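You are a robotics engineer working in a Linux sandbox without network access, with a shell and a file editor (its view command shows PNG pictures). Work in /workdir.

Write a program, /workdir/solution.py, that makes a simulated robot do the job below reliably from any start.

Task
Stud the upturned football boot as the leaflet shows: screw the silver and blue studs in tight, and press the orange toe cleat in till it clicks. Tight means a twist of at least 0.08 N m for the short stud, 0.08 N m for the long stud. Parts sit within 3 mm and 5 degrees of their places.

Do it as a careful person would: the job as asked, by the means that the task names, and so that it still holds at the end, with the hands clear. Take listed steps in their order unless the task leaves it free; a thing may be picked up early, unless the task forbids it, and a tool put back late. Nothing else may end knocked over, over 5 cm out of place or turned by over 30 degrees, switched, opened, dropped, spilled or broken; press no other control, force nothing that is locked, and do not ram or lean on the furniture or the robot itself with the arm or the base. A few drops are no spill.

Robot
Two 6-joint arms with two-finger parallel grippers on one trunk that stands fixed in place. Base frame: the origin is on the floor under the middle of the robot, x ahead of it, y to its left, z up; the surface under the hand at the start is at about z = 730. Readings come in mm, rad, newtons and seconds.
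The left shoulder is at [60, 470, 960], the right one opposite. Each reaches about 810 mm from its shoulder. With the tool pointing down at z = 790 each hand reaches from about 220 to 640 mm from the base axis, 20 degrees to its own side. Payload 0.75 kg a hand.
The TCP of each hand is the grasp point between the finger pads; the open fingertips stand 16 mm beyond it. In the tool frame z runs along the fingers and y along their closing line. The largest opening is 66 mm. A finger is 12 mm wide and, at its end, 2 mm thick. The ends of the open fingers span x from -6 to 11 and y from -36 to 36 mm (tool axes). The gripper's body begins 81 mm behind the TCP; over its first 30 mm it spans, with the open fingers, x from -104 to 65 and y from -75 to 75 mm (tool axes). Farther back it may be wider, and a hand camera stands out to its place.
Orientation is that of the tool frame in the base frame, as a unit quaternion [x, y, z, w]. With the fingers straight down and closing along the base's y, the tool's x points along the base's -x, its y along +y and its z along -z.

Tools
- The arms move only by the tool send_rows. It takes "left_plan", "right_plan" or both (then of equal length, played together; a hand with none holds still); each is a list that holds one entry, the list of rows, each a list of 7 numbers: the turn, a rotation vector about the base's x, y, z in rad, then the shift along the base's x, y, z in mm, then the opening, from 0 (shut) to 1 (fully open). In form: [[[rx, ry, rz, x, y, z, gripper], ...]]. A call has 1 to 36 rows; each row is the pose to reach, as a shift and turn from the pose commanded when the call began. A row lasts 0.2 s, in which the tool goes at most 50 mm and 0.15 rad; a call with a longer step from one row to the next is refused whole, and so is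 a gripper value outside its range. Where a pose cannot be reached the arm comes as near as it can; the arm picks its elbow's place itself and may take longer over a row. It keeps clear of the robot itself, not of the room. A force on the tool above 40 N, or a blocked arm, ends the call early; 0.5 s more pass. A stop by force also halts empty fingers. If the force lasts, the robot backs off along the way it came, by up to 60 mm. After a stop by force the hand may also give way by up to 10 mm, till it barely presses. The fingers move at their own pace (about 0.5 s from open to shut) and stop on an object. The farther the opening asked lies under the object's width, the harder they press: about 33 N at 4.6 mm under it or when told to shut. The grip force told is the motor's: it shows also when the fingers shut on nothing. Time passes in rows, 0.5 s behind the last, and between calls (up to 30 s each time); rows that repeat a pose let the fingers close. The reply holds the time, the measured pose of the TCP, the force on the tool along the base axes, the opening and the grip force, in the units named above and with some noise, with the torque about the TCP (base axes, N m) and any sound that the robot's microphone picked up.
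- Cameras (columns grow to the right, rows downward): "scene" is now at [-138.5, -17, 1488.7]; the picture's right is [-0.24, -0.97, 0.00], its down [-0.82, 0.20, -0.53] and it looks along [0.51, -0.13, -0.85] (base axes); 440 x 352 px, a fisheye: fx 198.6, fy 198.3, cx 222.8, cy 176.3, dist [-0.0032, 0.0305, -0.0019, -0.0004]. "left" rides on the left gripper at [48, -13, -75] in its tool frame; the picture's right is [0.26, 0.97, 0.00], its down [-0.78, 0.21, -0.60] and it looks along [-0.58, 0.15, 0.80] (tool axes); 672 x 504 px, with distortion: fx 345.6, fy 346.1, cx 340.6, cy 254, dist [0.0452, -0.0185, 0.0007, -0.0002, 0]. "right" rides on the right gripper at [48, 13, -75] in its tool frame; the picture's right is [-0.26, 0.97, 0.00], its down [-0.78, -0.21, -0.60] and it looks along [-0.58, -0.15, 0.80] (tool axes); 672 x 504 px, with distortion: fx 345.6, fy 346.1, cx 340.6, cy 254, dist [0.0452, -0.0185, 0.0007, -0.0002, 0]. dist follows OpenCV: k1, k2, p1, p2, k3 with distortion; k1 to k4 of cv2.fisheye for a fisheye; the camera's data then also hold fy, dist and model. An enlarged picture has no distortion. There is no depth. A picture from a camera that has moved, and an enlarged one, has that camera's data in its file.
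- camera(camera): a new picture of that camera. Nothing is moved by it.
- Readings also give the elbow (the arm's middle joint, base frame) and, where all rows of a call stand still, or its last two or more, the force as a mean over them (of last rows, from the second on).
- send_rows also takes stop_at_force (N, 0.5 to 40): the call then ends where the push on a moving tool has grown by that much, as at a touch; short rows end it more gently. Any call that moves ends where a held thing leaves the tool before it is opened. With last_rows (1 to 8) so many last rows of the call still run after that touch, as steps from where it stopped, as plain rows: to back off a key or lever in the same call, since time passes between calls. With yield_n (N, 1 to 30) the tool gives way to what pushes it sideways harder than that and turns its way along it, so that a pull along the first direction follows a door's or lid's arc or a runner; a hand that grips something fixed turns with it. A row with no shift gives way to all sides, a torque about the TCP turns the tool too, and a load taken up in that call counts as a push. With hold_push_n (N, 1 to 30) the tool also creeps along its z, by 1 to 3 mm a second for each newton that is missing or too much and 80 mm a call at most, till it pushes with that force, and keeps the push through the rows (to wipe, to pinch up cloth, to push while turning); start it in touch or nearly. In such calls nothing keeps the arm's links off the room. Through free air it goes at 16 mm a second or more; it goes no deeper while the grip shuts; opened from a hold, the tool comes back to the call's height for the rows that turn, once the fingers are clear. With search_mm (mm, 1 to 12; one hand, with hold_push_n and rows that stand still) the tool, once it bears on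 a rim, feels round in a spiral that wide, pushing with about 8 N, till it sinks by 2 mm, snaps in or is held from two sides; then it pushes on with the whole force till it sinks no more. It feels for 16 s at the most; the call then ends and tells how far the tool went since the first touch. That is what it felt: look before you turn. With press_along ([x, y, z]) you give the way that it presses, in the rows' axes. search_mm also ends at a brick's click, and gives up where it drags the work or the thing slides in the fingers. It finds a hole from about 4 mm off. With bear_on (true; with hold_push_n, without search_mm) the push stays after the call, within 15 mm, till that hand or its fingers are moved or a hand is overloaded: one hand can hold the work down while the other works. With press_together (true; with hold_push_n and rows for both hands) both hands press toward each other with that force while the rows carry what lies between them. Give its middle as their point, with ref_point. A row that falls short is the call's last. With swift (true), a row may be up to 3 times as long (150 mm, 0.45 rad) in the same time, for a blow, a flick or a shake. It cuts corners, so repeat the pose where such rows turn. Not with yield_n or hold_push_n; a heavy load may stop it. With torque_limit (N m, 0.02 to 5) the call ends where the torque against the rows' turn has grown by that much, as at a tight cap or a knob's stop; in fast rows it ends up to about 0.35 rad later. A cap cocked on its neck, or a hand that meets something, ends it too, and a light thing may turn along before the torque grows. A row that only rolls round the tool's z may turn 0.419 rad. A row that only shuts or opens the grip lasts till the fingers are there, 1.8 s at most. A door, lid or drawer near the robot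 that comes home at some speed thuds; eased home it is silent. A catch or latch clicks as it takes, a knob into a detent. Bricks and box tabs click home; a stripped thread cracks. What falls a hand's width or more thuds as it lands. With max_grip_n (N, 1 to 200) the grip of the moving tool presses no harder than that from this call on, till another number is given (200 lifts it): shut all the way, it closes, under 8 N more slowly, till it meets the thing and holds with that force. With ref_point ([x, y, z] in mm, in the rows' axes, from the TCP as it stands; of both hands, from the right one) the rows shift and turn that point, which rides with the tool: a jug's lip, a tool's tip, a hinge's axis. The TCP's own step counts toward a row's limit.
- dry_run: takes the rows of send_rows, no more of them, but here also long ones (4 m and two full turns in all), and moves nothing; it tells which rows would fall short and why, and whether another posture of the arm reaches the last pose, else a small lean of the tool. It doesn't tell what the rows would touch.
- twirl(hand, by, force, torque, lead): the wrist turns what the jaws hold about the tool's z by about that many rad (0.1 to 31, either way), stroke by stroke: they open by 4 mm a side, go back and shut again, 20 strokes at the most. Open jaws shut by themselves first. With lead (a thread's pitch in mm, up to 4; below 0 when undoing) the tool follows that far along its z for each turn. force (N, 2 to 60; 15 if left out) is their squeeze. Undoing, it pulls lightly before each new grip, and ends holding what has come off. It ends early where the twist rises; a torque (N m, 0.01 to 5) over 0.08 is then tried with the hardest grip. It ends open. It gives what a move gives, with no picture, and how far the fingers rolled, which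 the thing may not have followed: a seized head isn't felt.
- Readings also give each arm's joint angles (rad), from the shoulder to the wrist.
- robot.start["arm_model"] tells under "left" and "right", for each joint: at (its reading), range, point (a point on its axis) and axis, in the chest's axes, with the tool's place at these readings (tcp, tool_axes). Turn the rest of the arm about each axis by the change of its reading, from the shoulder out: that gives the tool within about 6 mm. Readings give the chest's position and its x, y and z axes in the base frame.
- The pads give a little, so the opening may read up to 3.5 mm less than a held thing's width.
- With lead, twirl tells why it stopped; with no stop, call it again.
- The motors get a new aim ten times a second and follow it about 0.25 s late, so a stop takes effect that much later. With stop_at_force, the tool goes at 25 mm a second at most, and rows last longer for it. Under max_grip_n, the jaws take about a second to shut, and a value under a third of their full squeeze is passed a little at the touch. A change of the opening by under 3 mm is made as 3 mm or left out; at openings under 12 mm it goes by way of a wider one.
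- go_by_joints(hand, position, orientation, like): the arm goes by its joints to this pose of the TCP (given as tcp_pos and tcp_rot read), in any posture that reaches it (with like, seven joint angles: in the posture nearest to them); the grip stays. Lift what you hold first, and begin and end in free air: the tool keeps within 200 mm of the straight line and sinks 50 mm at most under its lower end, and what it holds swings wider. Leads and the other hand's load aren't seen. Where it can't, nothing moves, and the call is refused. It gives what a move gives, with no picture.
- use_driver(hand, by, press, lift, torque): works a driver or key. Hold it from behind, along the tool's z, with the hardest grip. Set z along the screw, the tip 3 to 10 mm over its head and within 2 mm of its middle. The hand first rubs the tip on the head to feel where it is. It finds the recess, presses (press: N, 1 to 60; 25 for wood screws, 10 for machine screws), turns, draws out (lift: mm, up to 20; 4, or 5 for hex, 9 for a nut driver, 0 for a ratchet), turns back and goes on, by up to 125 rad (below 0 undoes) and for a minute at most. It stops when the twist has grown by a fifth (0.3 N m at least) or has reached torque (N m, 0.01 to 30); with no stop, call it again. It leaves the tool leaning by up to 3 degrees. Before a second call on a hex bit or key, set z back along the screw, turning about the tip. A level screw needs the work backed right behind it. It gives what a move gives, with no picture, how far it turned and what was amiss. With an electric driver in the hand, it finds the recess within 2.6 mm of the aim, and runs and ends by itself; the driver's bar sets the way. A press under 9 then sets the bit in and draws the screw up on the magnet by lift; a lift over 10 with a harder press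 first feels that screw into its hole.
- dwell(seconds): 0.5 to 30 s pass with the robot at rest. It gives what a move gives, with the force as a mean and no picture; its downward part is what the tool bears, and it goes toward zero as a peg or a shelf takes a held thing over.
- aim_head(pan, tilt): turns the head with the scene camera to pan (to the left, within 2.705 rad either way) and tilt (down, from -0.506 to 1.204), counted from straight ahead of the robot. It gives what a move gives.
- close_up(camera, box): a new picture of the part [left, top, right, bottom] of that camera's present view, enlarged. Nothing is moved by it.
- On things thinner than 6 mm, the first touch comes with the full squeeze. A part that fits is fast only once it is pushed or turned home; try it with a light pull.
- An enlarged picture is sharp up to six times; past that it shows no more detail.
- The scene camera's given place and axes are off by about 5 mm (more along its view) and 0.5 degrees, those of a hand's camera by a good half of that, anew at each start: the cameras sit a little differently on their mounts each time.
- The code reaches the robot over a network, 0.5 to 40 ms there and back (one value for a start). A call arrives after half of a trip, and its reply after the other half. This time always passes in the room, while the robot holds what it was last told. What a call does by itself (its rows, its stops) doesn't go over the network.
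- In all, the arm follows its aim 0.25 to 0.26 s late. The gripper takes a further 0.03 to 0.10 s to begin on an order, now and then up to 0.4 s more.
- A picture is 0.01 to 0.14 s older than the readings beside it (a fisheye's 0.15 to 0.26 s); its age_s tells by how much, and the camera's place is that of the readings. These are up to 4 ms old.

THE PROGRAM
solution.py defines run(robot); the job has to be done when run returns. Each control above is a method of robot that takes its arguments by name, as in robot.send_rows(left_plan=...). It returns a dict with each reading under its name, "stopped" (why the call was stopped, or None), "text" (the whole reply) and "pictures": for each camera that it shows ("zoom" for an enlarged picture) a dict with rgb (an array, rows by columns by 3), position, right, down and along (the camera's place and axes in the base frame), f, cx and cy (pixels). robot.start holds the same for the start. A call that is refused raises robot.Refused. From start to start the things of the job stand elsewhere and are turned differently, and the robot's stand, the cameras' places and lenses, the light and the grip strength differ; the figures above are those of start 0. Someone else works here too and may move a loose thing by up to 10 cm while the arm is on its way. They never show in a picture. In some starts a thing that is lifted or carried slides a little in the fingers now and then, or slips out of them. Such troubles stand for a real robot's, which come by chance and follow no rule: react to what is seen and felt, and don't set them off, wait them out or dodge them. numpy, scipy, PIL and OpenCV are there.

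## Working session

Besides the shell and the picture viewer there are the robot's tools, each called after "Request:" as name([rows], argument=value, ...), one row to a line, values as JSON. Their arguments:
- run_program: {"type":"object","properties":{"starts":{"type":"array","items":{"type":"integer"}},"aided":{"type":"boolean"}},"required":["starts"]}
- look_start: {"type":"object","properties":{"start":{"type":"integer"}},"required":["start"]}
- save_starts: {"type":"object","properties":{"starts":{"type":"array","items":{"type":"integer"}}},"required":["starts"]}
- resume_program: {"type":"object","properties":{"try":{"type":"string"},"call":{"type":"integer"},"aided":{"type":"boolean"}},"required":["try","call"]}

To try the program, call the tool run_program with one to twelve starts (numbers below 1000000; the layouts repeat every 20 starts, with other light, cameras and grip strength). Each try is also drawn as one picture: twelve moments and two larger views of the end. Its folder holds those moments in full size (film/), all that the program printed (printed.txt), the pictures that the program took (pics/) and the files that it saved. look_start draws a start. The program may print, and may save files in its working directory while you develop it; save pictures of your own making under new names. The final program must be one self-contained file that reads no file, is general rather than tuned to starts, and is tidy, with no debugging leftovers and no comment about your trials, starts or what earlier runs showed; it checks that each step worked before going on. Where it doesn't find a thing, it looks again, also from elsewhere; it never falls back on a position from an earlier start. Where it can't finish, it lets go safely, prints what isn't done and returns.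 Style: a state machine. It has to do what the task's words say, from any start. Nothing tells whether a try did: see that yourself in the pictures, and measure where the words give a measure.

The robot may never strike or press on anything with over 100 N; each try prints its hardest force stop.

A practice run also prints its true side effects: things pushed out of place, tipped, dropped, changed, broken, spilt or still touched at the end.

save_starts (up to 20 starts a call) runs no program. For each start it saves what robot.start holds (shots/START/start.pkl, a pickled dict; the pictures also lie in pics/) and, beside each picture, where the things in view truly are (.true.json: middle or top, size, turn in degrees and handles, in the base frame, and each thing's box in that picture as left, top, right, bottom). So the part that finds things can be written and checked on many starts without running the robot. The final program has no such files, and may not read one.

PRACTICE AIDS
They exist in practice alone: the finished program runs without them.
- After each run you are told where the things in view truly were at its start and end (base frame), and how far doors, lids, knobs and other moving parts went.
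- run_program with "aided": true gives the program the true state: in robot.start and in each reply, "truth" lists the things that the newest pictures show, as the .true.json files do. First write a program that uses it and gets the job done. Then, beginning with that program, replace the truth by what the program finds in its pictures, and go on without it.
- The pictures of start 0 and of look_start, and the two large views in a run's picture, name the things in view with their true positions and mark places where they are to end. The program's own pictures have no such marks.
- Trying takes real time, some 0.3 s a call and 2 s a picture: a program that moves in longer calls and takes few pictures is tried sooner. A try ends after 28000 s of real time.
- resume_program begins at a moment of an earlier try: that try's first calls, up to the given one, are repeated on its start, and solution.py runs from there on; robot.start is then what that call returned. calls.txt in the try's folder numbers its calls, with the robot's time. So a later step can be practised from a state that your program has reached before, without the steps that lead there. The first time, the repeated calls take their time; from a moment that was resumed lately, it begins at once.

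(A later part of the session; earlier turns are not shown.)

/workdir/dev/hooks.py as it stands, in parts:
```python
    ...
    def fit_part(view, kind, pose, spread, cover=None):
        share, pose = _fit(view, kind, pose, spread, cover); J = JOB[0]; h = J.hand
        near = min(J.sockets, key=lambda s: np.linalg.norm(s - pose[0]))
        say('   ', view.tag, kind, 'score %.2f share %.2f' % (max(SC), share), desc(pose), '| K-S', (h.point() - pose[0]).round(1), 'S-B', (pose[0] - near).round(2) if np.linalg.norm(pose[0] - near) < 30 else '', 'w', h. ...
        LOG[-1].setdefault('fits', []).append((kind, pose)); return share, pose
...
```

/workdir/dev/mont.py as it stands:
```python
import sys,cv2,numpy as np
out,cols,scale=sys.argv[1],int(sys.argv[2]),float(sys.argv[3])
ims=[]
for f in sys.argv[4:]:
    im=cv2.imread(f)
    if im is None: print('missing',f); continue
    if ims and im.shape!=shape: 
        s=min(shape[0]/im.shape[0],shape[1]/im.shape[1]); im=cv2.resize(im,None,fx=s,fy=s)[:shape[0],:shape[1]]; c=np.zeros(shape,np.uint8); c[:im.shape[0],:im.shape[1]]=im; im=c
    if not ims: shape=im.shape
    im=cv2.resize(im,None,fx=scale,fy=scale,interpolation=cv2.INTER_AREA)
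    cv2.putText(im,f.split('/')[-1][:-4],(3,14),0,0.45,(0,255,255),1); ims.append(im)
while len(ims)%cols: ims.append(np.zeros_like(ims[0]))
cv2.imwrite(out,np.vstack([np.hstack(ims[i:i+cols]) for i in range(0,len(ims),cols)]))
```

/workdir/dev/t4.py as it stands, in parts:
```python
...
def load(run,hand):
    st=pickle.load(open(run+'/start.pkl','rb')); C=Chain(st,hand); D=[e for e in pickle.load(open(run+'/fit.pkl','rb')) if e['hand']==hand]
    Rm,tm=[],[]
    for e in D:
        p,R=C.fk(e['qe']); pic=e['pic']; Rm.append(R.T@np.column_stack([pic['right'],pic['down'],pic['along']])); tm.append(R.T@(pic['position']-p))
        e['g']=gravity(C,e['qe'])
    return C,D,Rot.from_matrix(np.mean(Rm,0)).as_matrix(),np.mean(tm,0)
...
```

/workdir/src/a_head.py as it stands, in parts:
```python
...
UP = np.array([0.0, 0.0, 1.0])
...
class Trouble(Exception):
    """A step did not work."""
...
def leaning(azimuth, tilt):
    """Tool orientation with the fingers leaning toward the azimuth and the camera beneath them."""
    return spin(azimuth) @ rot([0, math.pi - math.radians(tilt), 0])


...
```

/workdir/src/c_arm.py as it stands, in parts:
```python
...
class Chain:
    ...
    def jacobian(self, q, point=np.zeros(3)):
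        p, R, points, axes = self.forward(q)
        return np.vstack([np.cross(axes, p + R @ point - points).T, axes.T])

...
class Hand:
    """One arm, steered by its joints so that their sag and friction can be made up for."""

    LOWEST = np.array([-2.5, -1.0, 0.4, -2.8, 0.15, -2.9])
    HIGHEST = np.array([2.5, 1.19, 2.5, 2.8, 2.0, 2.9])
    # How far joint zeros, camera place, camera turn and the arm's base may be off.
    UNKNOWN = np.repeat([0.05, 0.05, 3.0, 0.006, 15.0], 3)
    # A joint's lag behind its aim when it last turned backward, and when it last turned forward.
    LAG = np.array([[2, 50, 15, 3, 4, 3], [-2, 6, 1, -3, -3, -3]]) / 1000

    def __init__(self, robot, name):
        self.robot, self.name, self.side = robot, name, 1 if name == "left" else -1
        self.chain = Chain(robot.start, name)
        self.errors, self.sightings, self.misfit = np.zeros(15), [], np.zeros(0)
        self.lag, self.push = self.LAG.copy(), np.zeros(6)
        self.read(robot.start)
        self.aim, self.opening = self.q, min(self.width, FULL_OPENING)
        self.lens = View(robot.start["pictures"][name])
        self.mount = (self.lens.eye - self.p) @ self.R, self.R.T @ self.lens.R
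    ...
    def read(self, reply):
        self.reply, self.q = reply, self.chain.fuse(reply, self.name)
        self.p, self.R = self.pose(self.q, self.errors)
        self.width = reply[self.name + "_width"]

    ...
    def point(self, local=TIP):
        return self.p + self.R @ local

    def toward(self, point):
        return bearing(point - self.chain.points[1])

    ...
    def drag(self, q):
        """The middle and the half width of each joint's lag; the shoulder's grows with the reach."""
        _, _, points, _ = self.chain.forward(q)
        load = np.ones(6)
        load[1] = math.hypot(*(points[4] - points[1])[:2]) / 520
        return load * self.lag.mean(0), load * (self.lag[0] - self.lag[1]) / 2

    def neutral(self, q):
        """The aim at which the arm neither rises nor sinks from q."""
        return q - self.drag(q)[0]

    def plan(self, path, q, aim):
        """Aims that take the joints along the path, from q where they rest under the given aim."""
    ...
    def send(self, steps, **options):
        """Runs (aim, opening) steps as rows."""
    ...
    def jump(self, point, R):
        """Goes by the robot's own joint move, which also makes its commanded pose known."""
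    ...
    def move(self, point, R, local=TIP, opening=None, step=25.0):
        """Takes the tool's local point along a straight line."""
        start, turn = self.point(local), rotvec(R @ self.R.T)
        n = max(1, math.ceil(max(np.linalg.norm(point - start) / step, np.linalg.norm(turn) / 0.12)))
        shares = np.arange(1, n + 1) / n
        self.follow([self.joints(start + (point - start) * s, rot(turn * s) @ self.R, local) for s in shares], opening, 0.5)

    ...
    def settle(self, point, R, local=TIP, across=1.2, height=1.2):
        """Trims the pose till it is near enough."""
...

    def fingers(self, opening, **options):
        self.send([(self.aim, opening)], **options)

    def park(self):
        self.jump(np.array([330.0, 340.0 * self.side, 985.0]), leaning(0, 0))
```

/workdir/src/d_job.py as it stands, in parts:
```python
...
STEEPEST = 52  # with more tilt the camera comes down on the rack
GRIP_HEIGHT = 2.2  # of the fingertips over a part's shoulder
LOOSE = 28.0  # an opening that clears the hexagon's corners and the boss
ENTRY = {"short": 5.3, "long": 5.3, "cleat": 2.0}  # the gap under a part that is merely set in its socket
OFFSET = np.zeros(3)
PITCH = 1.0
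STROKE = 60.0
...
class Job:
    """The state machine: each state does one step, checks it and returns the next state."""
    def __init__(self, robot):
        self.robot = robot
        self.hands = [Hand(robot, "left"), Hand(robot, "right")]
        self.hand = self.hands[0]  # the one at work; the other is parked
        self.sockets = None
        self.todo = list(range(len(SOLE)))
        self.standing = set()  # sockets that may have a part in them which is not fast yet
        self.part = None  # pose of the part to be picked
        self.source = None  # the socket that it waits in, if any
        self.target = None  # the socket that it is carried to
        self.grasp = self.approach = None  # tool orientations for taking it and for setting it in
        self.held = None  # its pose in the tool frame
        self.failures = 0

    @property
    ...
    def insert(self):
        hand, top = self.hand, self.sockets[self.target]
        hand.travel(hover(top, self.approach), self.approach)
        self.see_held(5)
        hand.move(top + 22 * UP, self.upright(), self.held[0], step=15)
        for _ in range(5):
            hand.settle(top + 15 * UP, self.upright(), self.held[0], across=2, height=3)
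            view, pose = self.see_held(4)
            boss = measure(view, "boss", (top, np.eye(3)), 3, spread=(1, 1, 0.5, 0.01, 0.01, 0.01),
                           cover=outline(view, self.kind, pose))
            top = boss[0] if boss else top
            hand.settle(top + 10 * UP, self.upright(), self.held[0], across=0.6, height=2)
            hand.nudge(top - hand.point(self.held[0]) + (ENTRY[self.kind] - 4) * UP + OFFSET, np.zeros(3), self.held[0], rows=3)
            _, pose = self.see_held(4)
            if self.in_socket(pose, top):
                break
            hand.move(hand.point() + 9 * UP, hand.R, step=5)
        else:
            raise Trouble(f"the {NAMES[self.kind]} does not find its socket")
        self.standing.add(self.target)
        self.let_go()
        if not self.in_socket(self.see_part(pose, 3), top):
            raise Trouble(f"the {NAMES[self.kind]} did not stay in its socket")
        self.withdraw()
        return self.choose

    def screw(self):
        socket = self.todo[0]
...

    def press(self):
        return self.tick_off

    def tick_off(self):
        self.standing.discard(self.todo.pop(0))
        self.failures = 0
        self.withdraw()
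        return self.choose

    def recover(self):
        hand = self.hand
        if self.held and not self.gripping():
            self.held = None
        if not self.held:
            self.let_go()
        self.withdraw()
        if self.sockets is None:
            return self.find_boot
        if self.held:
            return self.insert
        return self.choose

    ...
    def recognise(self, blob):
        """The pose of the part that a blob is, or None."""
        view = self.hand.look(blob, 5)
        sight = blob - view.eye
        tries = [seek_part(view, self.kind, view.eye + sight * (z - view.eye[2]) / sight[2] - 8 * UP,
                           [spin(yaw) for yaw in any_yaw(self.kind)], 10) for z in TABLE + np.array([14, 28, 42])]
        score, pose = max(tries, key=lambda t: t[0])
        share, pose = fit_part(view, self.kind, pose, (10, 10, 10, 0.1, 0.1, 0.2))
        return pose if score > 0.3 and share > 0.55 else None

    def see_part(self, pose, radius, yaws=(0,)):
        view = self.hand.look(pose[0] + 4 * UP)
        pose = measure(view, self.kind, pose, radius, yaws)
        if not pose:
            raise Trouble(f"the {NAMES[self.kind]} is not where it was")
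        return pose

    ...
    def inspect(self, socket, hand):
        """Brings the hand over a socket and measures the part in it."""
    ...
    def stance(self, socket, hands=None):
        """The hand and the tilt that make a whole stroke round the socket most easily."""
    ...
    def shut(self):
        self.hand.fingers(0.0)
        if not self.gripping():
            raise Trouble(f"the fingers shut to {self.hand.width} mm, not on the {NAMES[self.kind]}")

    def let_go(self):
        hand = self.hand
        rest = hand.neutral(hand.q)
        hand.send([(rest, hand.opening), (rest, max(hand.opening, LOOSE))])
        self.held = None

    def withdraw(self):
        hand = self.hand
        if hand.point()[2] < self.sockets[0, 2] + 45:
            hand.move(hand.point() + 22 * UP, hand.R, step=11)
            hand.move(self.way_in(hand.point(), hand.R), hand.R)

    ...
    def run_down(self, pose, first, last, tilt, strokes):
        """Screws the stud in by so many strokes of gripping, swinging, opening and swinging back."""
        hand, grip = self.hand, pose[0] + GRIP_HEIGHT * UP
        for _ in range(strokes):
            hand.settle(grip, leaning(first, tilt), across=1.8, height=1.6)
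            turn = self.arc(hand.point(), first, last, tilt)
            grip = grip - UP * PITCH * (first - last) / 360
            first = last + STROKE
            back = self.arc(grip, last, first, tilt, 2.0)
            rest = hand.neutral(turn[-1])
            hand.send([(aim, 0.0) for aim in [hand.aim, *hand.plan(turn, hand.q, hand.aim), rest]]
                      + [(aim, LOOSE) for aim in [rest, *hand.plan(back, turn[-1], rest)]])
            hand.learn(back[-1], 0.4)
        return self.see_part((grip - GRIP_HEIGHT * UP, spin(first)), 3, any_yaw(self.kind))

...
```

```bash
cd /workdir; python - <<'E'
p='src/c_arm.py'; s=open(p).read()
s=s.replace('''[-2, 6, 1, -3, -3, -3]]) / 1000
''','''[-2, 6, 1, -3, -3, -3]]) / 1000
    STIFFNESS = np.array([180, 180, 300, 130, 130, 130])  # N m per rad
''')
s=s.replace('''    def fingers(self''','''    def bear(self, force, q, local):
        """Presses the tool's local point straight down with the force, from the posture q."""
        torque = -self.chain.jacobian(q, local)[2] * force / 1000
        middle, band = self.drag(q)
        aim = q - middle + band * np.clip(torque / 0.05, -1, 1) + torque / self.STIFFNESS
        self.send([((self.aim + aim) / 2, self.opening)] + [(aim, self.opening)] * 2)

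    def fingers(self''')
open(p,'w').write(s)
p='src/d_job.py'; s=open(p).read()
s=s.replace('''(ENTRY[self.kind] - 4) * UP + OFFSET, np.zeros(3), self.held[0], rows=3)
''','''(ENTRY[self.kind] + 0.5) * UP, np.zeros(3), self.held[0], rows=3)
            hand.bear(1.5, hand.q, self.held[0])
''').replace('\nOFFSET = np.zeros(3)','')
s=s.replace('''    def press(self):
        return self.tick_off
''','''    def press(self):
        socket = self.todo[0]
        hand, tilt = self.stance(socket)
        pose, top = self.inspect(socket, hand), self.sockets[socket]
        grip, R = pose[0] + 4 * UP, leaning(hand.toward(top), tilt)
        hand.move(grip + UP, R, step=6)
        hand.settle(grip, R, height=1)
        self.shut()
        q, axis = hand.q, (pose[0] - hand.p) @ hand.R
        for force in range(3, 28, 3):
            hand.bear(force, q, axis)
            clicked = any(sound in hand.reply["text"] for sound in ("snap", "click"))
            if clicked:
                break
        hand.bear(1, hand.q, axis)
        self.let_go()
        gap = self.see_part(pose, 3)[0][2] - top[2]
        if gap > (1.2 if clicked else 0.6):
            raise Trouble("the cleat has not gone home")
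        return self.tick_off
''')
open(p,'w').write(s)
E
cat > dev/x3.py <<'E'
_init = Job.__init__
def init(self, robot):
    _init(self, robot); self.todo = [0]
Job.__init__ = init
ATTEMPTS = 1
E
dev/mk x3
```

```text
(no output)
```

Request:
run_program(starts=[2], aided=true)

```text
start 2: the program ran to its end; ended at 236 s after 143 calls; force stops 0; side effects: none; picture: runs/019_start2/film.png
truly, at the start (base frame, mm): short stud middle [485.0, 255.0, 754.0], turned -90.0 degrees; short stud middle [533.0, 255.0, 754.0], turned -90.0 degrees; short stud middle [581.0, 255.0, 754.0], turned -90.0 degrees; short stud middle [629.0, 255.0, 754.0], turned -90.0 degrees; long stud middle [509.0, -215.0, 757.0], turned -90.0 degrees; long stud middle [557.0, -215.0, 757.0], turned -90.0 degrees; toe cleat middle [605.0, -215.0, 753.0], turned -90.0 degrees
truly, at the end (base frame, mm): short stud middle [485.0, 255.0, 754.0], turned -90.0 degrees; short stud middle [586.0, -52.0, 863.0], turned 158.0 degrees; short stud middle [581.0, 255.0, 754.0], turned -90.0 degrees; short stud middle [629.0, 255.0, 754.0], turned -90.0 degrees; leaflet middle [827.0, -81.0, 863.0], turned -93.0 degrees; laces middle [382.0, 675.0, 739.0], turned -2.0 degrees; brush middle [257.0, 675.0, 741.0], turned 2.0 degrees
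screw: the fingers shut to 19.3 mm, not on the silver stud
Not done: silver stud
```

```bash
cd /workdir; d=$(ls -d runs/* | tail -1); echo $d; grep -v "boss score" $d/trace.txt | cut -c1-260
```

```text
runs/019_start2
== find_boot todo [0] left t0 call 0
== calibrate todo [0] left t3 call 4
== find_part todo [0] right t47 call 41
    v021 short score 0.69 share 0.21 [493.5  258.69 738.1 ] yaw -10.4 lean [-1.1 -0.7] | K-S [-47.5  11.4 189.9] S-B  w 66.1
    v022 short score 0.69 share 0.72 [535.96 258.98 752.21] yaw -0.1 lean [-0.3  0.3] | K-S [-89.9  11.1 175.8] S-B  w 66.1
    plan True 0 az -60 tilt 52 az -29 tilt 52
== pick todo [0] left t53 call 49
    v023 short score 0.65 share 0.79 [537.07 259.02 751.28] yaw 0.4 lean [-0.2  0. ] | K-S [-0.4 -0.1 30.9] S-B  w 31.9
    v024 short score 0.58 share 0.83 [536.99 258.84 750.97] yaw 0.5 lean [-0.2 -0.1] | K-S [ 1.3 -1.2 12.4] S-B  w 31.9
      settle [ 1.3 -1.2  2.2] 0 [ 1.3 -1.2  2.2] [50. 16.  5.  1.]
      settle [ 2.3 -0.8  0.8] 2 [ 0.7 -0.6 -0.4] [50. 16.  6.  0.]
    v025 short score 0.56 share 0.72 [536.85 260.61 771.39] yaw 0.8 lean [ 0.6 -0.4] | K-S [ 0.3 -1.   1.1] S-B  w 14.8
== insert todo [0] left t67 call 61
    v026 short score 0.40 share 0.71 [547.49 -25.21 913.14] yaw 31.5 lean [-0.1  0.2] | K-S [ 0.9 -0.8  1.3] S-B  w 14.8
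      settle [0.5 1.9 4.3] 1 [ 1.1  0.1 -0.7] [56. 16.  7. -0.]
    v027 short score 0.42 share 0.67 [590.51 -48.78 873.28] yaw 31.0 lean [ 0.9 -0.2] | K-S [ 1.  -0.8  1.3] S-B [ 1.01  0.09 14.28] w 14.8
      settle [ 0.8 -0.6  3.9] 3 [ 0.1  0.6 -1.2] [56. 16.  7. -0.]
    v028 short score 0.55 share 0.67 [589.87 -48.31 864.29] yaw 30.8 lean [ 0.8 -0.5] | K-S [ 0.4 -0.4  1.5] S-B [0.36 0.56 5.29] w 14.8
    v029 short score 0.55 share 0.67 [589.84 -48.43 864.67] yaw 30.6 lean [ 0.6 -0.4] | K-S [0.1 0.2 0.2] S-B [0.34 0.44 5.67] w 28.0
== screw todo [0] left t80 call 76
    v030 short score 0.60 share 0.85 [589.09 -49.17 864.1 ] yaw -29.7 lean [0.3 0.1] | K-S [-0.1 -1.6 21. ] S-B [-0.42 -0.29  5.1 ] w 28.0
      settle [ 0.8 -0.4 -0.5] 0 [ 0.8 -0.4 -0.5] [50. 16.  8.  1.]
      settle [0.2 0.2 0. ] 0 [0.2 0.2 0. ] [50. 17.  7.  1.]
      settle [-1.  -0.5  0.2] 0 [-1.  -0.5  0.2] [50. 17.  5.  1.]
      settle [ 0.1 -0.5 -1.2] 0 [ 0.1 -0.5 -1.2] [50. 18.  5.  1.]
      settle [-0.1 -1.2 -1. ] 0 [-0.1 -1.2 -1. ] [50. 18.  5.  1.]
      settle [-0.2 -0.6 -0.6] 0 [-0.2 -0.6 -0.6] [50. 19.  4.  1.]
      settle [ 0.  -0.3 -1.9] 1 [1.  0.9 1.4] [51. 18.  4.  1.]
      settle [-0.3  0.1 -1.1] 0 [-0.3  0.1 -1.1] [51. 18.  4.  1.]
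      settle [-0.6 -0.1 -1.6] 2 [-0.3 -0.5 -1.7] [50. 18.  5.  1.]
      settle [-0.1 -0.6 -0.9] 0 [-0.1 -0.6 -0.9] [50. 19.  5.  1.]
    v031 short score 0.70 share 0.81 [588.83 -49.16 862.3 ] yaw 69.1 lean [0.2 0. ] | K-S [0.8 0.3 1.9] S-B [-0.68 -0.29  3.3 ] w 28.0
      settle [ 0.8 -0.7  1.5] 0 [ 0.8 -0.7  1.5] [51. 18.  7.  0.]
      settle [-0.8 -0.2  0.4] 0 [-0.8 -0.2  0.4] [51. 18.  5.  0.]
      settle [-0.5 -0.1 -0.6] 0 [-0.5 -0.1 -0.6] [51. 19.  5.  0.]
      settle [-0.3 -0.5 -1.3] 0 [-0.3 -0.5 -1.3] [51. 19.  5.  0.]
      settle [-0.6  0.  -0.4] 0 [-0.6  0.  -0.4] [51. 19.  4.  0.]
      settle [-0.6  0.2 -1.7] 1 [0.3 0.3 0.9] [51. 20.  4.  0.]
      settle [ 0.4  0.4 -0.9] 0 [ 0.4  0.4 -0.9] [51. 20.  4.  0.]
      settle [ 0.7 -0.4 -0.5] 0 [ 0.7 -0.4 -0.5] [51. 20.  4.  0.]
      settle [ 0.5  0.3 -1.7] 2 [0.5 0.2 1.6] [51. 20.  5.  0.]
      settle [-0.7 -0.2 -0.1] 0 [-0.7 -0.2 -0.1] [51. 21.  3.  0.]
    v032 short score 0.71 share 0.81 [589.05 -49.36 860.61] yaw 69.3 lean [0.2 0.2] | K-S [-0.4  0.1  2. ] S-B [-0.45 -0.48  1.61] w 28.0
      settle [-0.6  0.3 -0.9] 0 [-0.6  0.3 -0.9] [51. 21.  2.  0.]
      settle [-0.6 -0.3 -3. ] 1 [ 1.4 -0.8  1.1] [51. 21.  2.  0.]
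      settle [ 0.  -0.5 -1.8] 1 [0.7 0.7 1.6] [51. 20.  2.  0.]
      settle [-0.2  0.5 -1.5] 0 [-0.2  0.5 -1.5] [51. 21.  3.  0.]
      settle [ 0.  -1.  -1.9] 3 [-0.6 -1.  -1.7] [51. 20.  3.  0.]
    v033 short score 0.72 share 0.79 [588.84 -49.49 859.84] yaw 69.3 lean [0.2 0.2] | K-S [-0.3 -0.4  0.9] S-B [-0.66 -0.62  0.84] w 28.0
      settle [-0.1 -0.4 -0.7] 0 [-0.1 -0.4 -0.7] [51. 21.  3.  0.]
    v034 short score 0.64 share 0.77 [588.6  -48.88 859.71] yaw 9.0 lean [0.4 0.2] | K-S [-0.3 -0.1  2.1] S-B [-0.9  -0.01  0.71] w 28.0
      settle [-0.3 -0.6 -1.4] 3 [1.4 0.3 1. ] [50. 21.  1.  0.]
    v035 short score 0.62 share 0.79 [588.73 -48.83 859.47] yaw 8.1 lean [0.3 0.1] | K-S [1.8 0.9 3.5] S-B [-0.77  0.04  0.46] w 28.0
      settle [-0.7  0.1 -2.2] 2 [-0.2  0.5 -0.3] [50. 21.  2.  0.]
== give_up todo [0] right t236 call 143
left [ 0.4 -0.   0.1 -1.   2.3 -2.1] [ 4.5  2.8 -2.3] [12.2  4.   0.4] [1.1 1.2 1.1 1.  1.7 1.5 2.  1.5 2. ]
right [-1.   0.4 -0.2  2.3 -0.6 -2.8] [-2.6  3.3  5.4] [-0.9  2.8  3.9] [1.3 1.1 0.7 1.8 2.  1.1 1.7 1.2 1.4]
```

```bash
cd /workdir; r=runs/019_start2; python dev/mont.py /tmp/m.png 3 0.7 $r/v021.jpg $r/v031.jpg $r/v033.jpg $r/v034.jpg $r/v035.jpg $(ls $r/film/* | tail -1); ls $r/film; python -c "
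import pickle,numpy as np
np.set_printoptions(precision=1,suppress=True,linewidth=200)
D=pickle.load(open('$r/data.pkl','rb'))
for d in D[-22:]: print(round(d['t'],1),d['K'],d['w'],d['f'],d['m'],d['ff'])
"
```

```text
00_0s.png
01_22s.png
02_38s.png
03_57s.png
04_70s.png
05_87s.png
06_105s.png
07_136s.png
08_156s.png
09_187s.png
10_209s.png
11_236s.png
209.3 [588.7 -49.3 859.2] 28.0 [-8.9, -5.1, 0.3] [0.07, -0.08, -0.06] 0.0
210.1 [588.4 -50.4 860.5] 28.0 [3.8, 2.3, -4.0] [0.1, -0.13, -0.12] 0.0
214.6 [588.5 -49.9 860.8] 28.0 [-12.8, -7.5, 0.6] [0.01, -0.11, -0.01] 0.0
215.6 [588.7 -49.9 861.4] 28.0 [-13.7, -7.9, 0.6] [0.07, -0.09, -0.06] 0.0
216.5 [588.9 -50.  861.5] 14.8 [-3.7, -4.0, 3.6] [-0.16, 0.01, -0.01] 24.7
217.6 [588.7 -50.1 861.7] 14.8 [11.4, 7.6, -2.4] [0.03, 0.2, 0.04] 25.4
218.8 [588.4 -49.4 861.9] 14.8 [-4.7, -5.7, -0.8] [0.24, -0.06, 0.07] 25.0
220.0 [588.3 -49.1 861.9] 14.8 [-9.5, -10.3, 0.5] [0.16, -0.12, 0.09] 24.4
221.1 [588.3 -49.  861.8] 28.0 [-1.3, -2.2, -1.0] [0.05, -0.07, 0.07] 0.0
223.5 [588.3 -49.5 860.6] 28.0 [-11.7, -6.9, 0.1] [0.03, -0.11, -0.09] 0.0
224.2 [588.9 -48.4 866.1] 28.0 [-0.6, -0.1, -4.4] [0.06, -0.12, -0.05] 0.1
224.9 [590.3 -49.2 864.4] 28.0 [-2.2, -1.1, 2.6] [-0.1, 0.14, 0.07] 0.2
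225.7 [590.  -48.6 862.9] 28.0 [1.8, 0.4, 2.8] [0.0, -0.09, -0.03] 0.0
226.6 [589.4 -48.2 862.9] 14.8 [-4.5, -3.7, 2.3] [0.1, -0.2, -0.07] 25.3
227.8 [589.9 -48.6 863. ] 14.8 [13.7, 8.2, -2.0] [-0.03, 0.23, 0.07] 25.0
228.9 [590.1 -48.5 862.9] 14.8 [-9.1, -9.4, 2.3] [0.17, -0.06, 0.06] 24.8
230.0 [590.6 -48.9 862.9] 14.8 [-10.5, -12.2, 3.7] [0.16, 0.04, 0.06] 25.1
231.1 [590.5 -47.9 863. ] 28.0 [4.4, 5.0, 0.5] [-0.13, 0.04, -0.12] 0.1
233.5 [588.1 -48.7 859.5] 28.0 [-12.4, -7.0, -0.5] [-0.01, -0.1, -0.06] 0.1
234.2 [588.5 -47.8 862.9] 28.0 [-1.1, -0.1, -4.7] [0.03, -0.11, -0.12] 0.1
235.2 [588.5 -48.3 861.3] 28.0 [-8.8, -5.5, 0.4] [0.07, -0.13, -0.05] 0.1
236.1 [589.1 -49.3 858.9] 19.3 [-4.1, -2.4, 1.4] [0.06, 0.19, 0.1] 24.9
```

View /tmp/m.png

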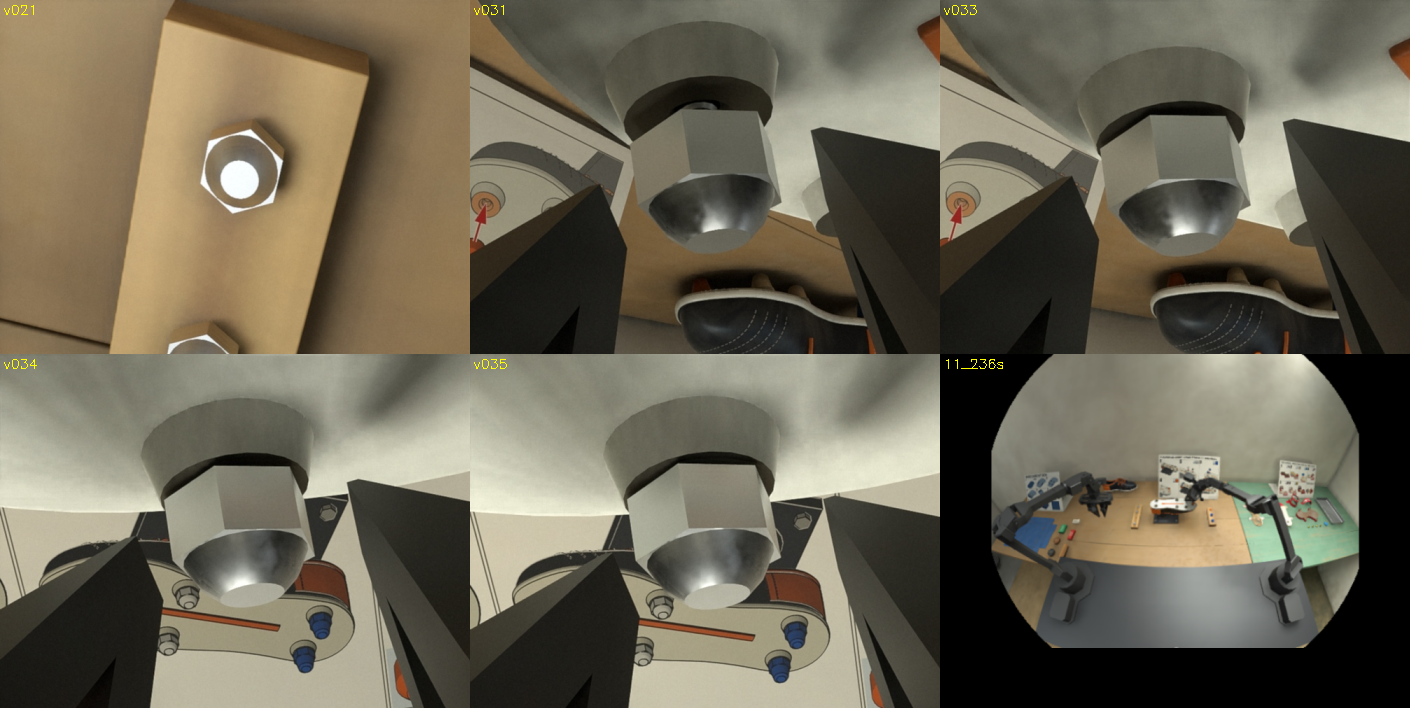

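```bash
cd /workdir; python - <<'E'
p='src/c_arm.py'; s=open(p).read()
s=s.replace('''    def fingers(self, opening, **options):
        self.send([(self.aim, opening)], **options)
''','''    def fingers(self, opening, **options):
        """Opens or shuts the fingers while the arm rests."""
        rest = self.neutral(self.q)
        self.send([(rest, self.opening), (rest, opening)], **options)
''')
open(p,'w').write(s)
p='src/d_job.py'; s=open(p).read()
s=s.replace('''        hand = self.hand
        rest = hand.neutral(hand.q)
        hand.send([(rest, hand.opening), (rest, max(hand.opening, LOOSE))])
        self.held = None
''','''        self.held = None
        self.hand.fingers(max(self.hand.opening, LOOSE))
''')
s=s.replace('''        score, pose = max(tries, key=lambda t: t[0])
        share, pose = fit_part(view, self.kind, pose, (10, 10, 10, 0.1, 0.1, 0.2))
        return pose if score > 0.3 and share > 0.55 else None
''','''        fits = [fit_part(view, self.kind, pose, (10, 10, 10, 0.1, 0.1, 0.2)) for score, pose in tries if score > 0.3]
        share, pose = max(fits, key=lambda fit: fit[0], default=(0, None))
        return pose if share > 0.55 else None
''')
s=s.replace('''            rest = hand.neutral(turn[-1])
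            hand.send([(aim, 0.0) for aim in [hand.aim, *hand.plan(turn, hand.q, hand.aim), rest]]
                      + [(aim, LOOSE) for aim in [rest, *hand.plan(back, turn[-1], rest)]])
''','''            start, end = hand.neutral(hand.q), hand.neutral(turn[-1])
            hand.send([(start, LOOSE)] + [(aim, 0.0) for aim in [start, *hand.plan(turn, hand.q, start), end]]
                      + [(aim, LOOSE) for aim in [end, *hand.plan(back, turn[-1], end)]])
''')
s=s.replace('GRIP_HEIGHT = 2.2','GRIP_HEIGHT = 2.8')
s=s.replace('''        self.withdraw()
        if self.sockets is None:
            return self.find_boot
''','''        if self.sockets is None:
            return self.find_boot
        self.withdraw()
        hand.jump(hand.point(), hand.R)
''')
open(p,'w').write(s)
E
cat > dev/noscrew.py <<'E'
def screw(self): return self.tick_off
Job.screw = screw
ATTEMPTS = 3
E
dev/mk noscrew
```

```text
(no output)
```

Request:
run_program(starts=[1,2,3,4,5,6,7,8,9,10,11,12], aided=true)

```text
start 1: the program ran to its end; ended at 329 s after 350 calls; force stops 0; side effects: none; picture: runs/020_start1/film.png
truly, at the start (base frame, mm): long stud middle [509.0, -215.0, 757.0], turned -90.0 degrees; long stud middle [557.0, -215.0, 757.0], turned -90.0 degrees; toe cleat middle [605.0, -215.0, 753.0], turned -90.0 degrees; brown tin middle [322.0, 770.0, 740.0], turned -105.0 degrees; brush middle [257.0, 675.0, 741.0], turned 2.0 degrees; laces middle [382.0, 675.0, 739.0], turned -2.0 degrees; black tin middle [232.0, 770.0, 740.0], turned -87.0 degrees; wipes middle [422.0, 770.0, 740.0], turned 3.0 degrees; eraser middle [492.0, 685.0, 739.0], turned -86.0 degrees
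truly, at the end (base frame, mm): short stud middle [586.0, -52.0, 867.0], turned -74.0 degrees; short stud middle [530.0, 0.0, 867.0], turned -59.0 degrees; toe cleat middle [553.0, -93.0, 861.0], turned -97.0 degrees; flaking footbed middle [597.0, -530.0, 732.0], turned 0.0 degrees; laces middle [382.0, 675.0, 739.0], turned -2.0 degrees
insert: the silver stud did not stay in its socket
The boot is studded.

start 2: the program ran to its end; ended at 317 s after 327 calls; force stops 0; side effects: none; picture: runs/020_start2/film.png
truly, at the start (base frame, mm): short stud middle [485.0, 255.0, 754.0], turned -90.0 degrees; short stud middle [533.0, 255.0, 754.0], turned -90.0 degrees; short stud middle [581.0, 255.0, 754.0], turned -90.0 degrees; short stud middle [629.0, 255.0, 754.0], turned -90.0 degrees; long stud middle [509.0, -215.0, 757.0], turned -90.0 degrees; long stud middle [557.0, -215.0, 757.0], turned -90.0 degrees; toe cleat middle [605.0, -215.0, 753.0], turned -90.0 degrees
truly, at the end (base frame, mm): short stud middle [586.0, -52.0, 867.0], turned -59.0 degrees; short stud middle [530.0, 0.0, 867.0], turned -89.0 degrees; toe cleat middle [553.0, -93.0, 861.0], turned -93.0 degrees; flaking footbed middle [597.0, -530.0, 732.0], turned 0.0 degrees; laces middle [382.0, 675.0, 739.0], turned -2.0 degrees; brush middle [257.0, 675.0, 741.0], turned 2.0 degrees
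The boot is studded.

start 3: the program ran to its end; ended at 339 s after 337 calls; force stops 0; side effects: none; picture: runs/020_start3/film.png
truly, at the start (base frame, mm): long stud middle [509.0, -215.0, 757.0], turned -90.0 degrees; long stud middle [557.0, -215.0, 757.0], turned -90.0 degrees; toe cleat middle [605.0, -215.0, 753.0], turned -90.0 degrees; brown tin middle [322.0, 770.0, 740.0], turned -105.0 degrees; brush middle [257.0, 675.0, 741.0], turned 2.0 degrees; laces middle [382.0, 675.0, 739.0], turned -2.0 degrees; black tin middle [232.0, 770.0, 740.0], turned -87.0 degrees; wipes middle [422.0, 770.0, 740.0], turned 3.0 degrees; eraser middle [492.0, 685.0, 739.0], turned -86.0 degrees
truly, at the end (base frame, mm): short stud middle [586.0, -52.0, 867.0], turned -74.0 degrees; short stud middle [530.0, 0.0, 867.0], turned -60.0 degrees; toe cleat middle [553.0, -93.0, 861.0], turned -130.0 degrees; flaking footbed middle [597.0, -530.0, 732.0], turned 0.0 degrees; brush middle [257.0, 675.0, 741.0], turned 2.0 degrees; laces middle [382.0, 675.0, 739.0], turned -2.0 degrees
press: the toe cleat is not where it was
The boot is studded.

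start 4: the program ran to its end; ended at 307 s after 314 calls; force stops 0; side effects: none; picture: runs/020_start4/film.png
truly, at the start (base frame, mm): short stud middle [485.0, 255.0, 754.0], turned -90.0 degrees; short stud middle [533.0, 255.0, 754.0], turned -90.0 degrees; short stud middle [581.0, 255.0, 754.0], turned -90.0 degrees; short stud middle [629.0, 255.0, 754.0], turned -90.0 degrees; long stud middle [509.0, -215.0, 757.0], turned -90.0 degrees; long stud middle [557.0, -215.0, 757.0], turned -90.0 degrees; toe cleat middle [605.0, -215.0, 753.0], turned -90.0 degrees
truly, at the end (base frame, mm): short stud middle [586.0, -52.0, 867.0], turned -61.0 degrees; short stud middle [530.0, 0.0, 867.0], turned -90.0 degrees; toe cleat middle [553.0, -93.0, 861.0], turned -129.0 degrees; laces middle [382.0, 675.0, 739.0], turned -2.0 degrees; flaking footbed middle [597.0, -530.0, 732.0], turned 0.0 degrees; brush middle [257.0, 675.0, 741.0], turned 2.0 degrees
The boot is studded.

start 5: the program ran to its end; ended at 347 s after 347 calls; force stops 0; side effects: none; picture: runs/020_start5/film.png
truly, at the start (base frame, mm): short stud middle [485.0, 255.0, 754.0], turned -90.0 degrees; short stud middle [533.0, 255.0, 754.0], turned -90.0 degrees; short stud middle [581.0, 255.0, 754.0], turned -90.0 degrees; short stud middle [629.0, 255.0, 754.0], turned -90.0 degrees; long stud middle [509.0, -215.0, 757.0], turned -90.0 degrees; long stud middle [557.0, -215.0, 757.0], turned -90.0 degrees; toe cleat middle [605.0, -215.0, 753.0], turned -90.0 degrees
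truly, at the end (base frame, mm): short stud middle [586.0, -52.0, 867.0], turned -61.0 degrees; short stud middle [530.0, 0.0, 867.0], turned -91.0 degrees; toe cleat middle [553.0, -93.0, 861.0], turned -92.0 degrees; flaking footbed middle [597.0, -530.0, 732.0], turned 0.0 degrees; laces middle [382.0, 675.0, 739.0], turned -2.0 degrees; brush middle [257.0, 675.0, 741.0], turned 2.0 degrees
press: the cleat has not gone home
The boot is studded.

start 6: the program ran to its end; ended at 311 s after 317 calls; force stops 0; side effects: none; picture: runs/020_start6/film.png
truly, at the start (base frame, mm): long stud middle [509.0, -215.0, 757.0], turned -90.0 degrees; long stud middle [557.0, -215.0, 757.0], turned -90.0 degrees; toe cleat middle [605.0, -215.0, 753.0], turned -90.0 degrees; brown tin middle [322.0, 770.0, 740.0], turned -105.0 degrees; brush middle [257.0, 675.0, 741.0], turned 2.0 degrees; laces middle [382.0, 675.0, 739.0], turned -2.0 degrees; black tin middle [232.0, 770.0, 740.0], turned -87.0 degrees; wipes middle [422.0, 770.0, 740.0], turned 3.0 degrees; eraser middle [492.0, 685.0, 739.0], turned -86.0 degrees
truly, at the end (base frame, mm): short stud middle [586.0, -52.0, 867.0], turned -60.0 degrees; short stud middle [530.0, 0.0, 867.0], turned -90.0 degrees; toe cleat middle [553.0, -93.0, 861.0], turned -98.0 degrees; flaking footbed middle [597.0, -530.0, 732.0], turned 0.0 degrees; laces middle [382.0, 675.0, 739.0], turned -2.0 degrees; brush middle [257.0, 675.0, 741.0], turned 2.0 degrees
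insert: the silver stud did not stay in its socket
The boot is studded.

start 7: the program ran to its end; ended at 297 s after 296 calls; force stops 0; side effects: none; picture: runs/020_start7/film.png
truly, at the start (base frame, mm): short stud middle [485.0, 255.0, 754.0], turned -90.0 degrees; short stud middle [533.0, 255.0, 754.0], turned -90.0 degrees; short stud middle [581.0, 255.0, 754.0], turned -90.0 degrees; short stud middle [629.0, 255.0, 754.0], turned -90.0 degrees; new footbed middle [572.0, -760.0, 748.0], turned 0.0 degrees
truly, at the end (base frame, mm): short stud middle [586.0, -52.0, 867.0], turned -61.0 degrees; short stud middle [530.0, 0.0, 867.0], turned -91.0 degrees; toe cleat middle [553.0, -93.0, 861.0], turned -53.0 degrees; laces middle [382.0, 675.0, 739.0], turned -2.0 degrees; flaking footbed middle [597.0, -530.0, 732.0], turned 0.0 degrees; brush middle [257.0, 675.0, 741.0], turned 2.0 degrees
The boot is studded.

start 8: the program ran to its end; ended at 323 s after 317 calls; force stops 0; side effects: none; picture: runs/020_start8/film.png
truly, at the start (base frame, mm): brown tin middle [322.0, 770.0, 740.0], turned -105.0 degrees; brush middle [257.0, 675.0, 741.0], turned 2.0 degrees; laces middle [382.0, 675.0, 739.0], turned -2.0 degrees; black tin middle [232.0, 770.0, 740.0], turned -87.0 degrees; wipes middle [422.0, 770.0, 740.0], turned 3.0 degrees; eraser middle [492.0, 685.0, 739.0], turned -86.0 degrees; new footbed middle [572.0, -760.0, 748.0], turned 0.0 degrees; flaking footbed middle [597.0, -530.0, 732.0], turned 0.0 degrees
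truly, at the end (base frame, mm): short stud middle [530.0, 0.0, 867.0], turned -91.0 degrees; short stud middle [586.0, -52.0, 867.0], turned -60.0 degrees; toe cleat middle [553.0, -93.0, 861.0], turned -130.0 degrees; flaking footbed middle [597.0, -530.0, 732.0], turned 0.0 degrees; laces middle [382.0, 675.0, 739.0], turned -2.0 degrees; brush middle [257.0, 675.0, 741.0], turned 2.0 degrees
The boot is studded.

start 9: the program ran to its end; ended at 349 s after 356 calls; force stops 0; side effects: none; picture: runs/020_start9/film.png
truly, at the start (base frame, mm): long stud middle [509.0, -215.0, 757.0], turned -90.0 degrees; long stud middle [557.0, -215.0, 757.0], turned -90.0 degrees; toe cleat middle [605.0, -215.0, 753.0], turned -90.0 degrees; brown tin middle [322.0, 770.0, 740.0], turned -105.0 degrees; brush middle [257.0, 675.0, 741.0], turned 2.0 degrees; black tin middle [232.0, 770.0, 740.0], turned -87.0 degrees; laces middle [382.0, 675.0, 739.0], turned -2.0 degrees; wipes middle [422.0, 770.0, 740.0], turned 3.0 degrees; eraser middle [492.0, 685.0, 739.0], turned -86.0 degrees
truly, at the end (base frame, mm): short stud middle [586.0, -52.0, 867.0], turned -90.0 degrees; toe cleat middle [553.0, -93.0, 861.0], turned -109.0 degrees; flaking footbed middle [597.0, -530.0, 732.0], turned 0.0 degrees; laces middle [382.0, 675.0, 739.0], turned -2.0 degrees; brush middle [257.0, 675.0, 741.0], turned 2.0 degrees
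The boot is studded.

start 10: the program ran to its end; ended at 319 s after 321 calls; force stops 0; side effects: none; picture: runs/020_start10/film.png
truly, at the start (base frame, mm): long stud middle [509.0, -215.0, 757.0], turned -90.0 degrees; long stud middle [557.0, -215.0, 757.0], turned -90.0 degrees; toe cleat middle [605.0, -215.0, 753.0], turned -90.0 degrees; brown tin middle [322.0, 770.0, 740.0], turned -105.0 degrees; brush middle [257.0, 675.0, 741.0], turned 2.0 degrees; black tin middle [232.0, 770.0, 740.0], turned -87.0 degrees; laces middle [382.0, 675.0, 739.0], turned -2.0 degrees; wipes middle [422.0, 770.0, 740.0], turned 3.0 degrees; eraser middle [492.0, 685.0, 739.0], turned -86.0 degrees
truly, at the end (base frame, mm): short stud middle [586.0, -52.0, 867.0], turned -75.0 degrees; short stud middle [530.0, 0.0, 867.0], turned -91.0 degrees; toe cleat middle [553.0, -93.0, 861.0], turned -52.0 degrees; flaking footbed middle [597.0, -530.0, 732.0], turned 0.0 degrees; laces middle [382.0, 675.0, 739.0], turned -2.0 degrees; brush middle [257.0, 675.0, 741.0], turned 2.0 degrees
The boot is studded.

start 11: the program ran to its end; ended at 308 s after 307 calls; force stops 0; side effects: none; picture: runs/020_start11/film.png
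truly, at the start (base frame, mm): long stud middle [509.0, -215.0, 757.0], turned -90.0 degrees; long stud middle [557.0, -215.0, 757.0], turned -90.0 degrees; toe cleat middle [605.0, -215.0, 753.0], turned -90.0 degrees; brown tin middle [322.0, 770.0, 740.0], turned -105.0 degrees; brush middle [257.0, 675.0, 741.0], turned 2.0 degrees; black tin middle [232.0, 770.0, 740.0], turned -87.0 degrees; laces middle [382.0, 675.0, 739.0], turned -2.0 degrees; wipes middle [422.0, 770.0, 740.0], turned 3.0 degrees; eraser middle [492.0, 685.0, 739.0], turned -86.0 degrees
truly, at the end (base frame, mm): short stud middle [586.0, -52.0, 867.0], turned -74.0 degrees; short stud middle [530.0, 0.0, 867.0], turned -59.0 degrees; toe cleat middle [553.0, -93.0, 861.0], turned -128.0 degrees; flaking footbed middle [597.0, -530.0, 732.0], turned 0.0 degrees; laces middle [382.0, 675.0, 739.0], turned -2.0 degrees; brush middle [257.0, 675.0, 741.0], turned 2.0 degrees
The boot is studded.

start 12: the program ran to its end; ended at 289 s after 300 calls; force stops 0; side effects: none; picture: runs/020_start12/film.png
truly, at the start (base frame, mm): short stud middle [485.0, 255.0, 754.0], turned -90.0 degrees; short stud middle [533.0, 255.0, 754.0], turned -90.0 degrees; short stud middle [581.0, 255.0, 754.0], turned -90.0 degrees; short stud middle [629.0, 255.0, 754.0], turned -90.0 degrees; long stud middle [509.0, -215.0, 757.0], turned -90.0 degrees; long stud middle [557.0, -215.0, 757.0], turned -90.0 degrees; toe cleat middle [605.0, -215.0, 753.0], turned -90.0 degrees
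truly, at the end (base frame, mm): short stud middle [530.0, 0.0, 867.0], turned -90.0 degrees; long stud middle [578.0, 119.0, 870.0], turned -49.0 degrees; long stud middle [536.0, 119.0, 870.0], turned -98.0 degrees; leaflet middle [808.0, 58.0, 863.0], turned -79.0 degrees; laces middle [382.0, 675.0, 739.0], turned -2.0 degrees; brush middle [257.0, 675.0, 741.0], turned 2.0 degrees
insert: the left hand does not get to [583.  -3. 871.]
insert: the silver stud did not stay in its socket
insert: the right hand cannot reach [531. 116. 878.]
recover: the right hand cannot reach [531. 116. 878.]
recover: the right hand cannot reach [531. 116. 878.]
Not done: blue stud, toe cleat
```

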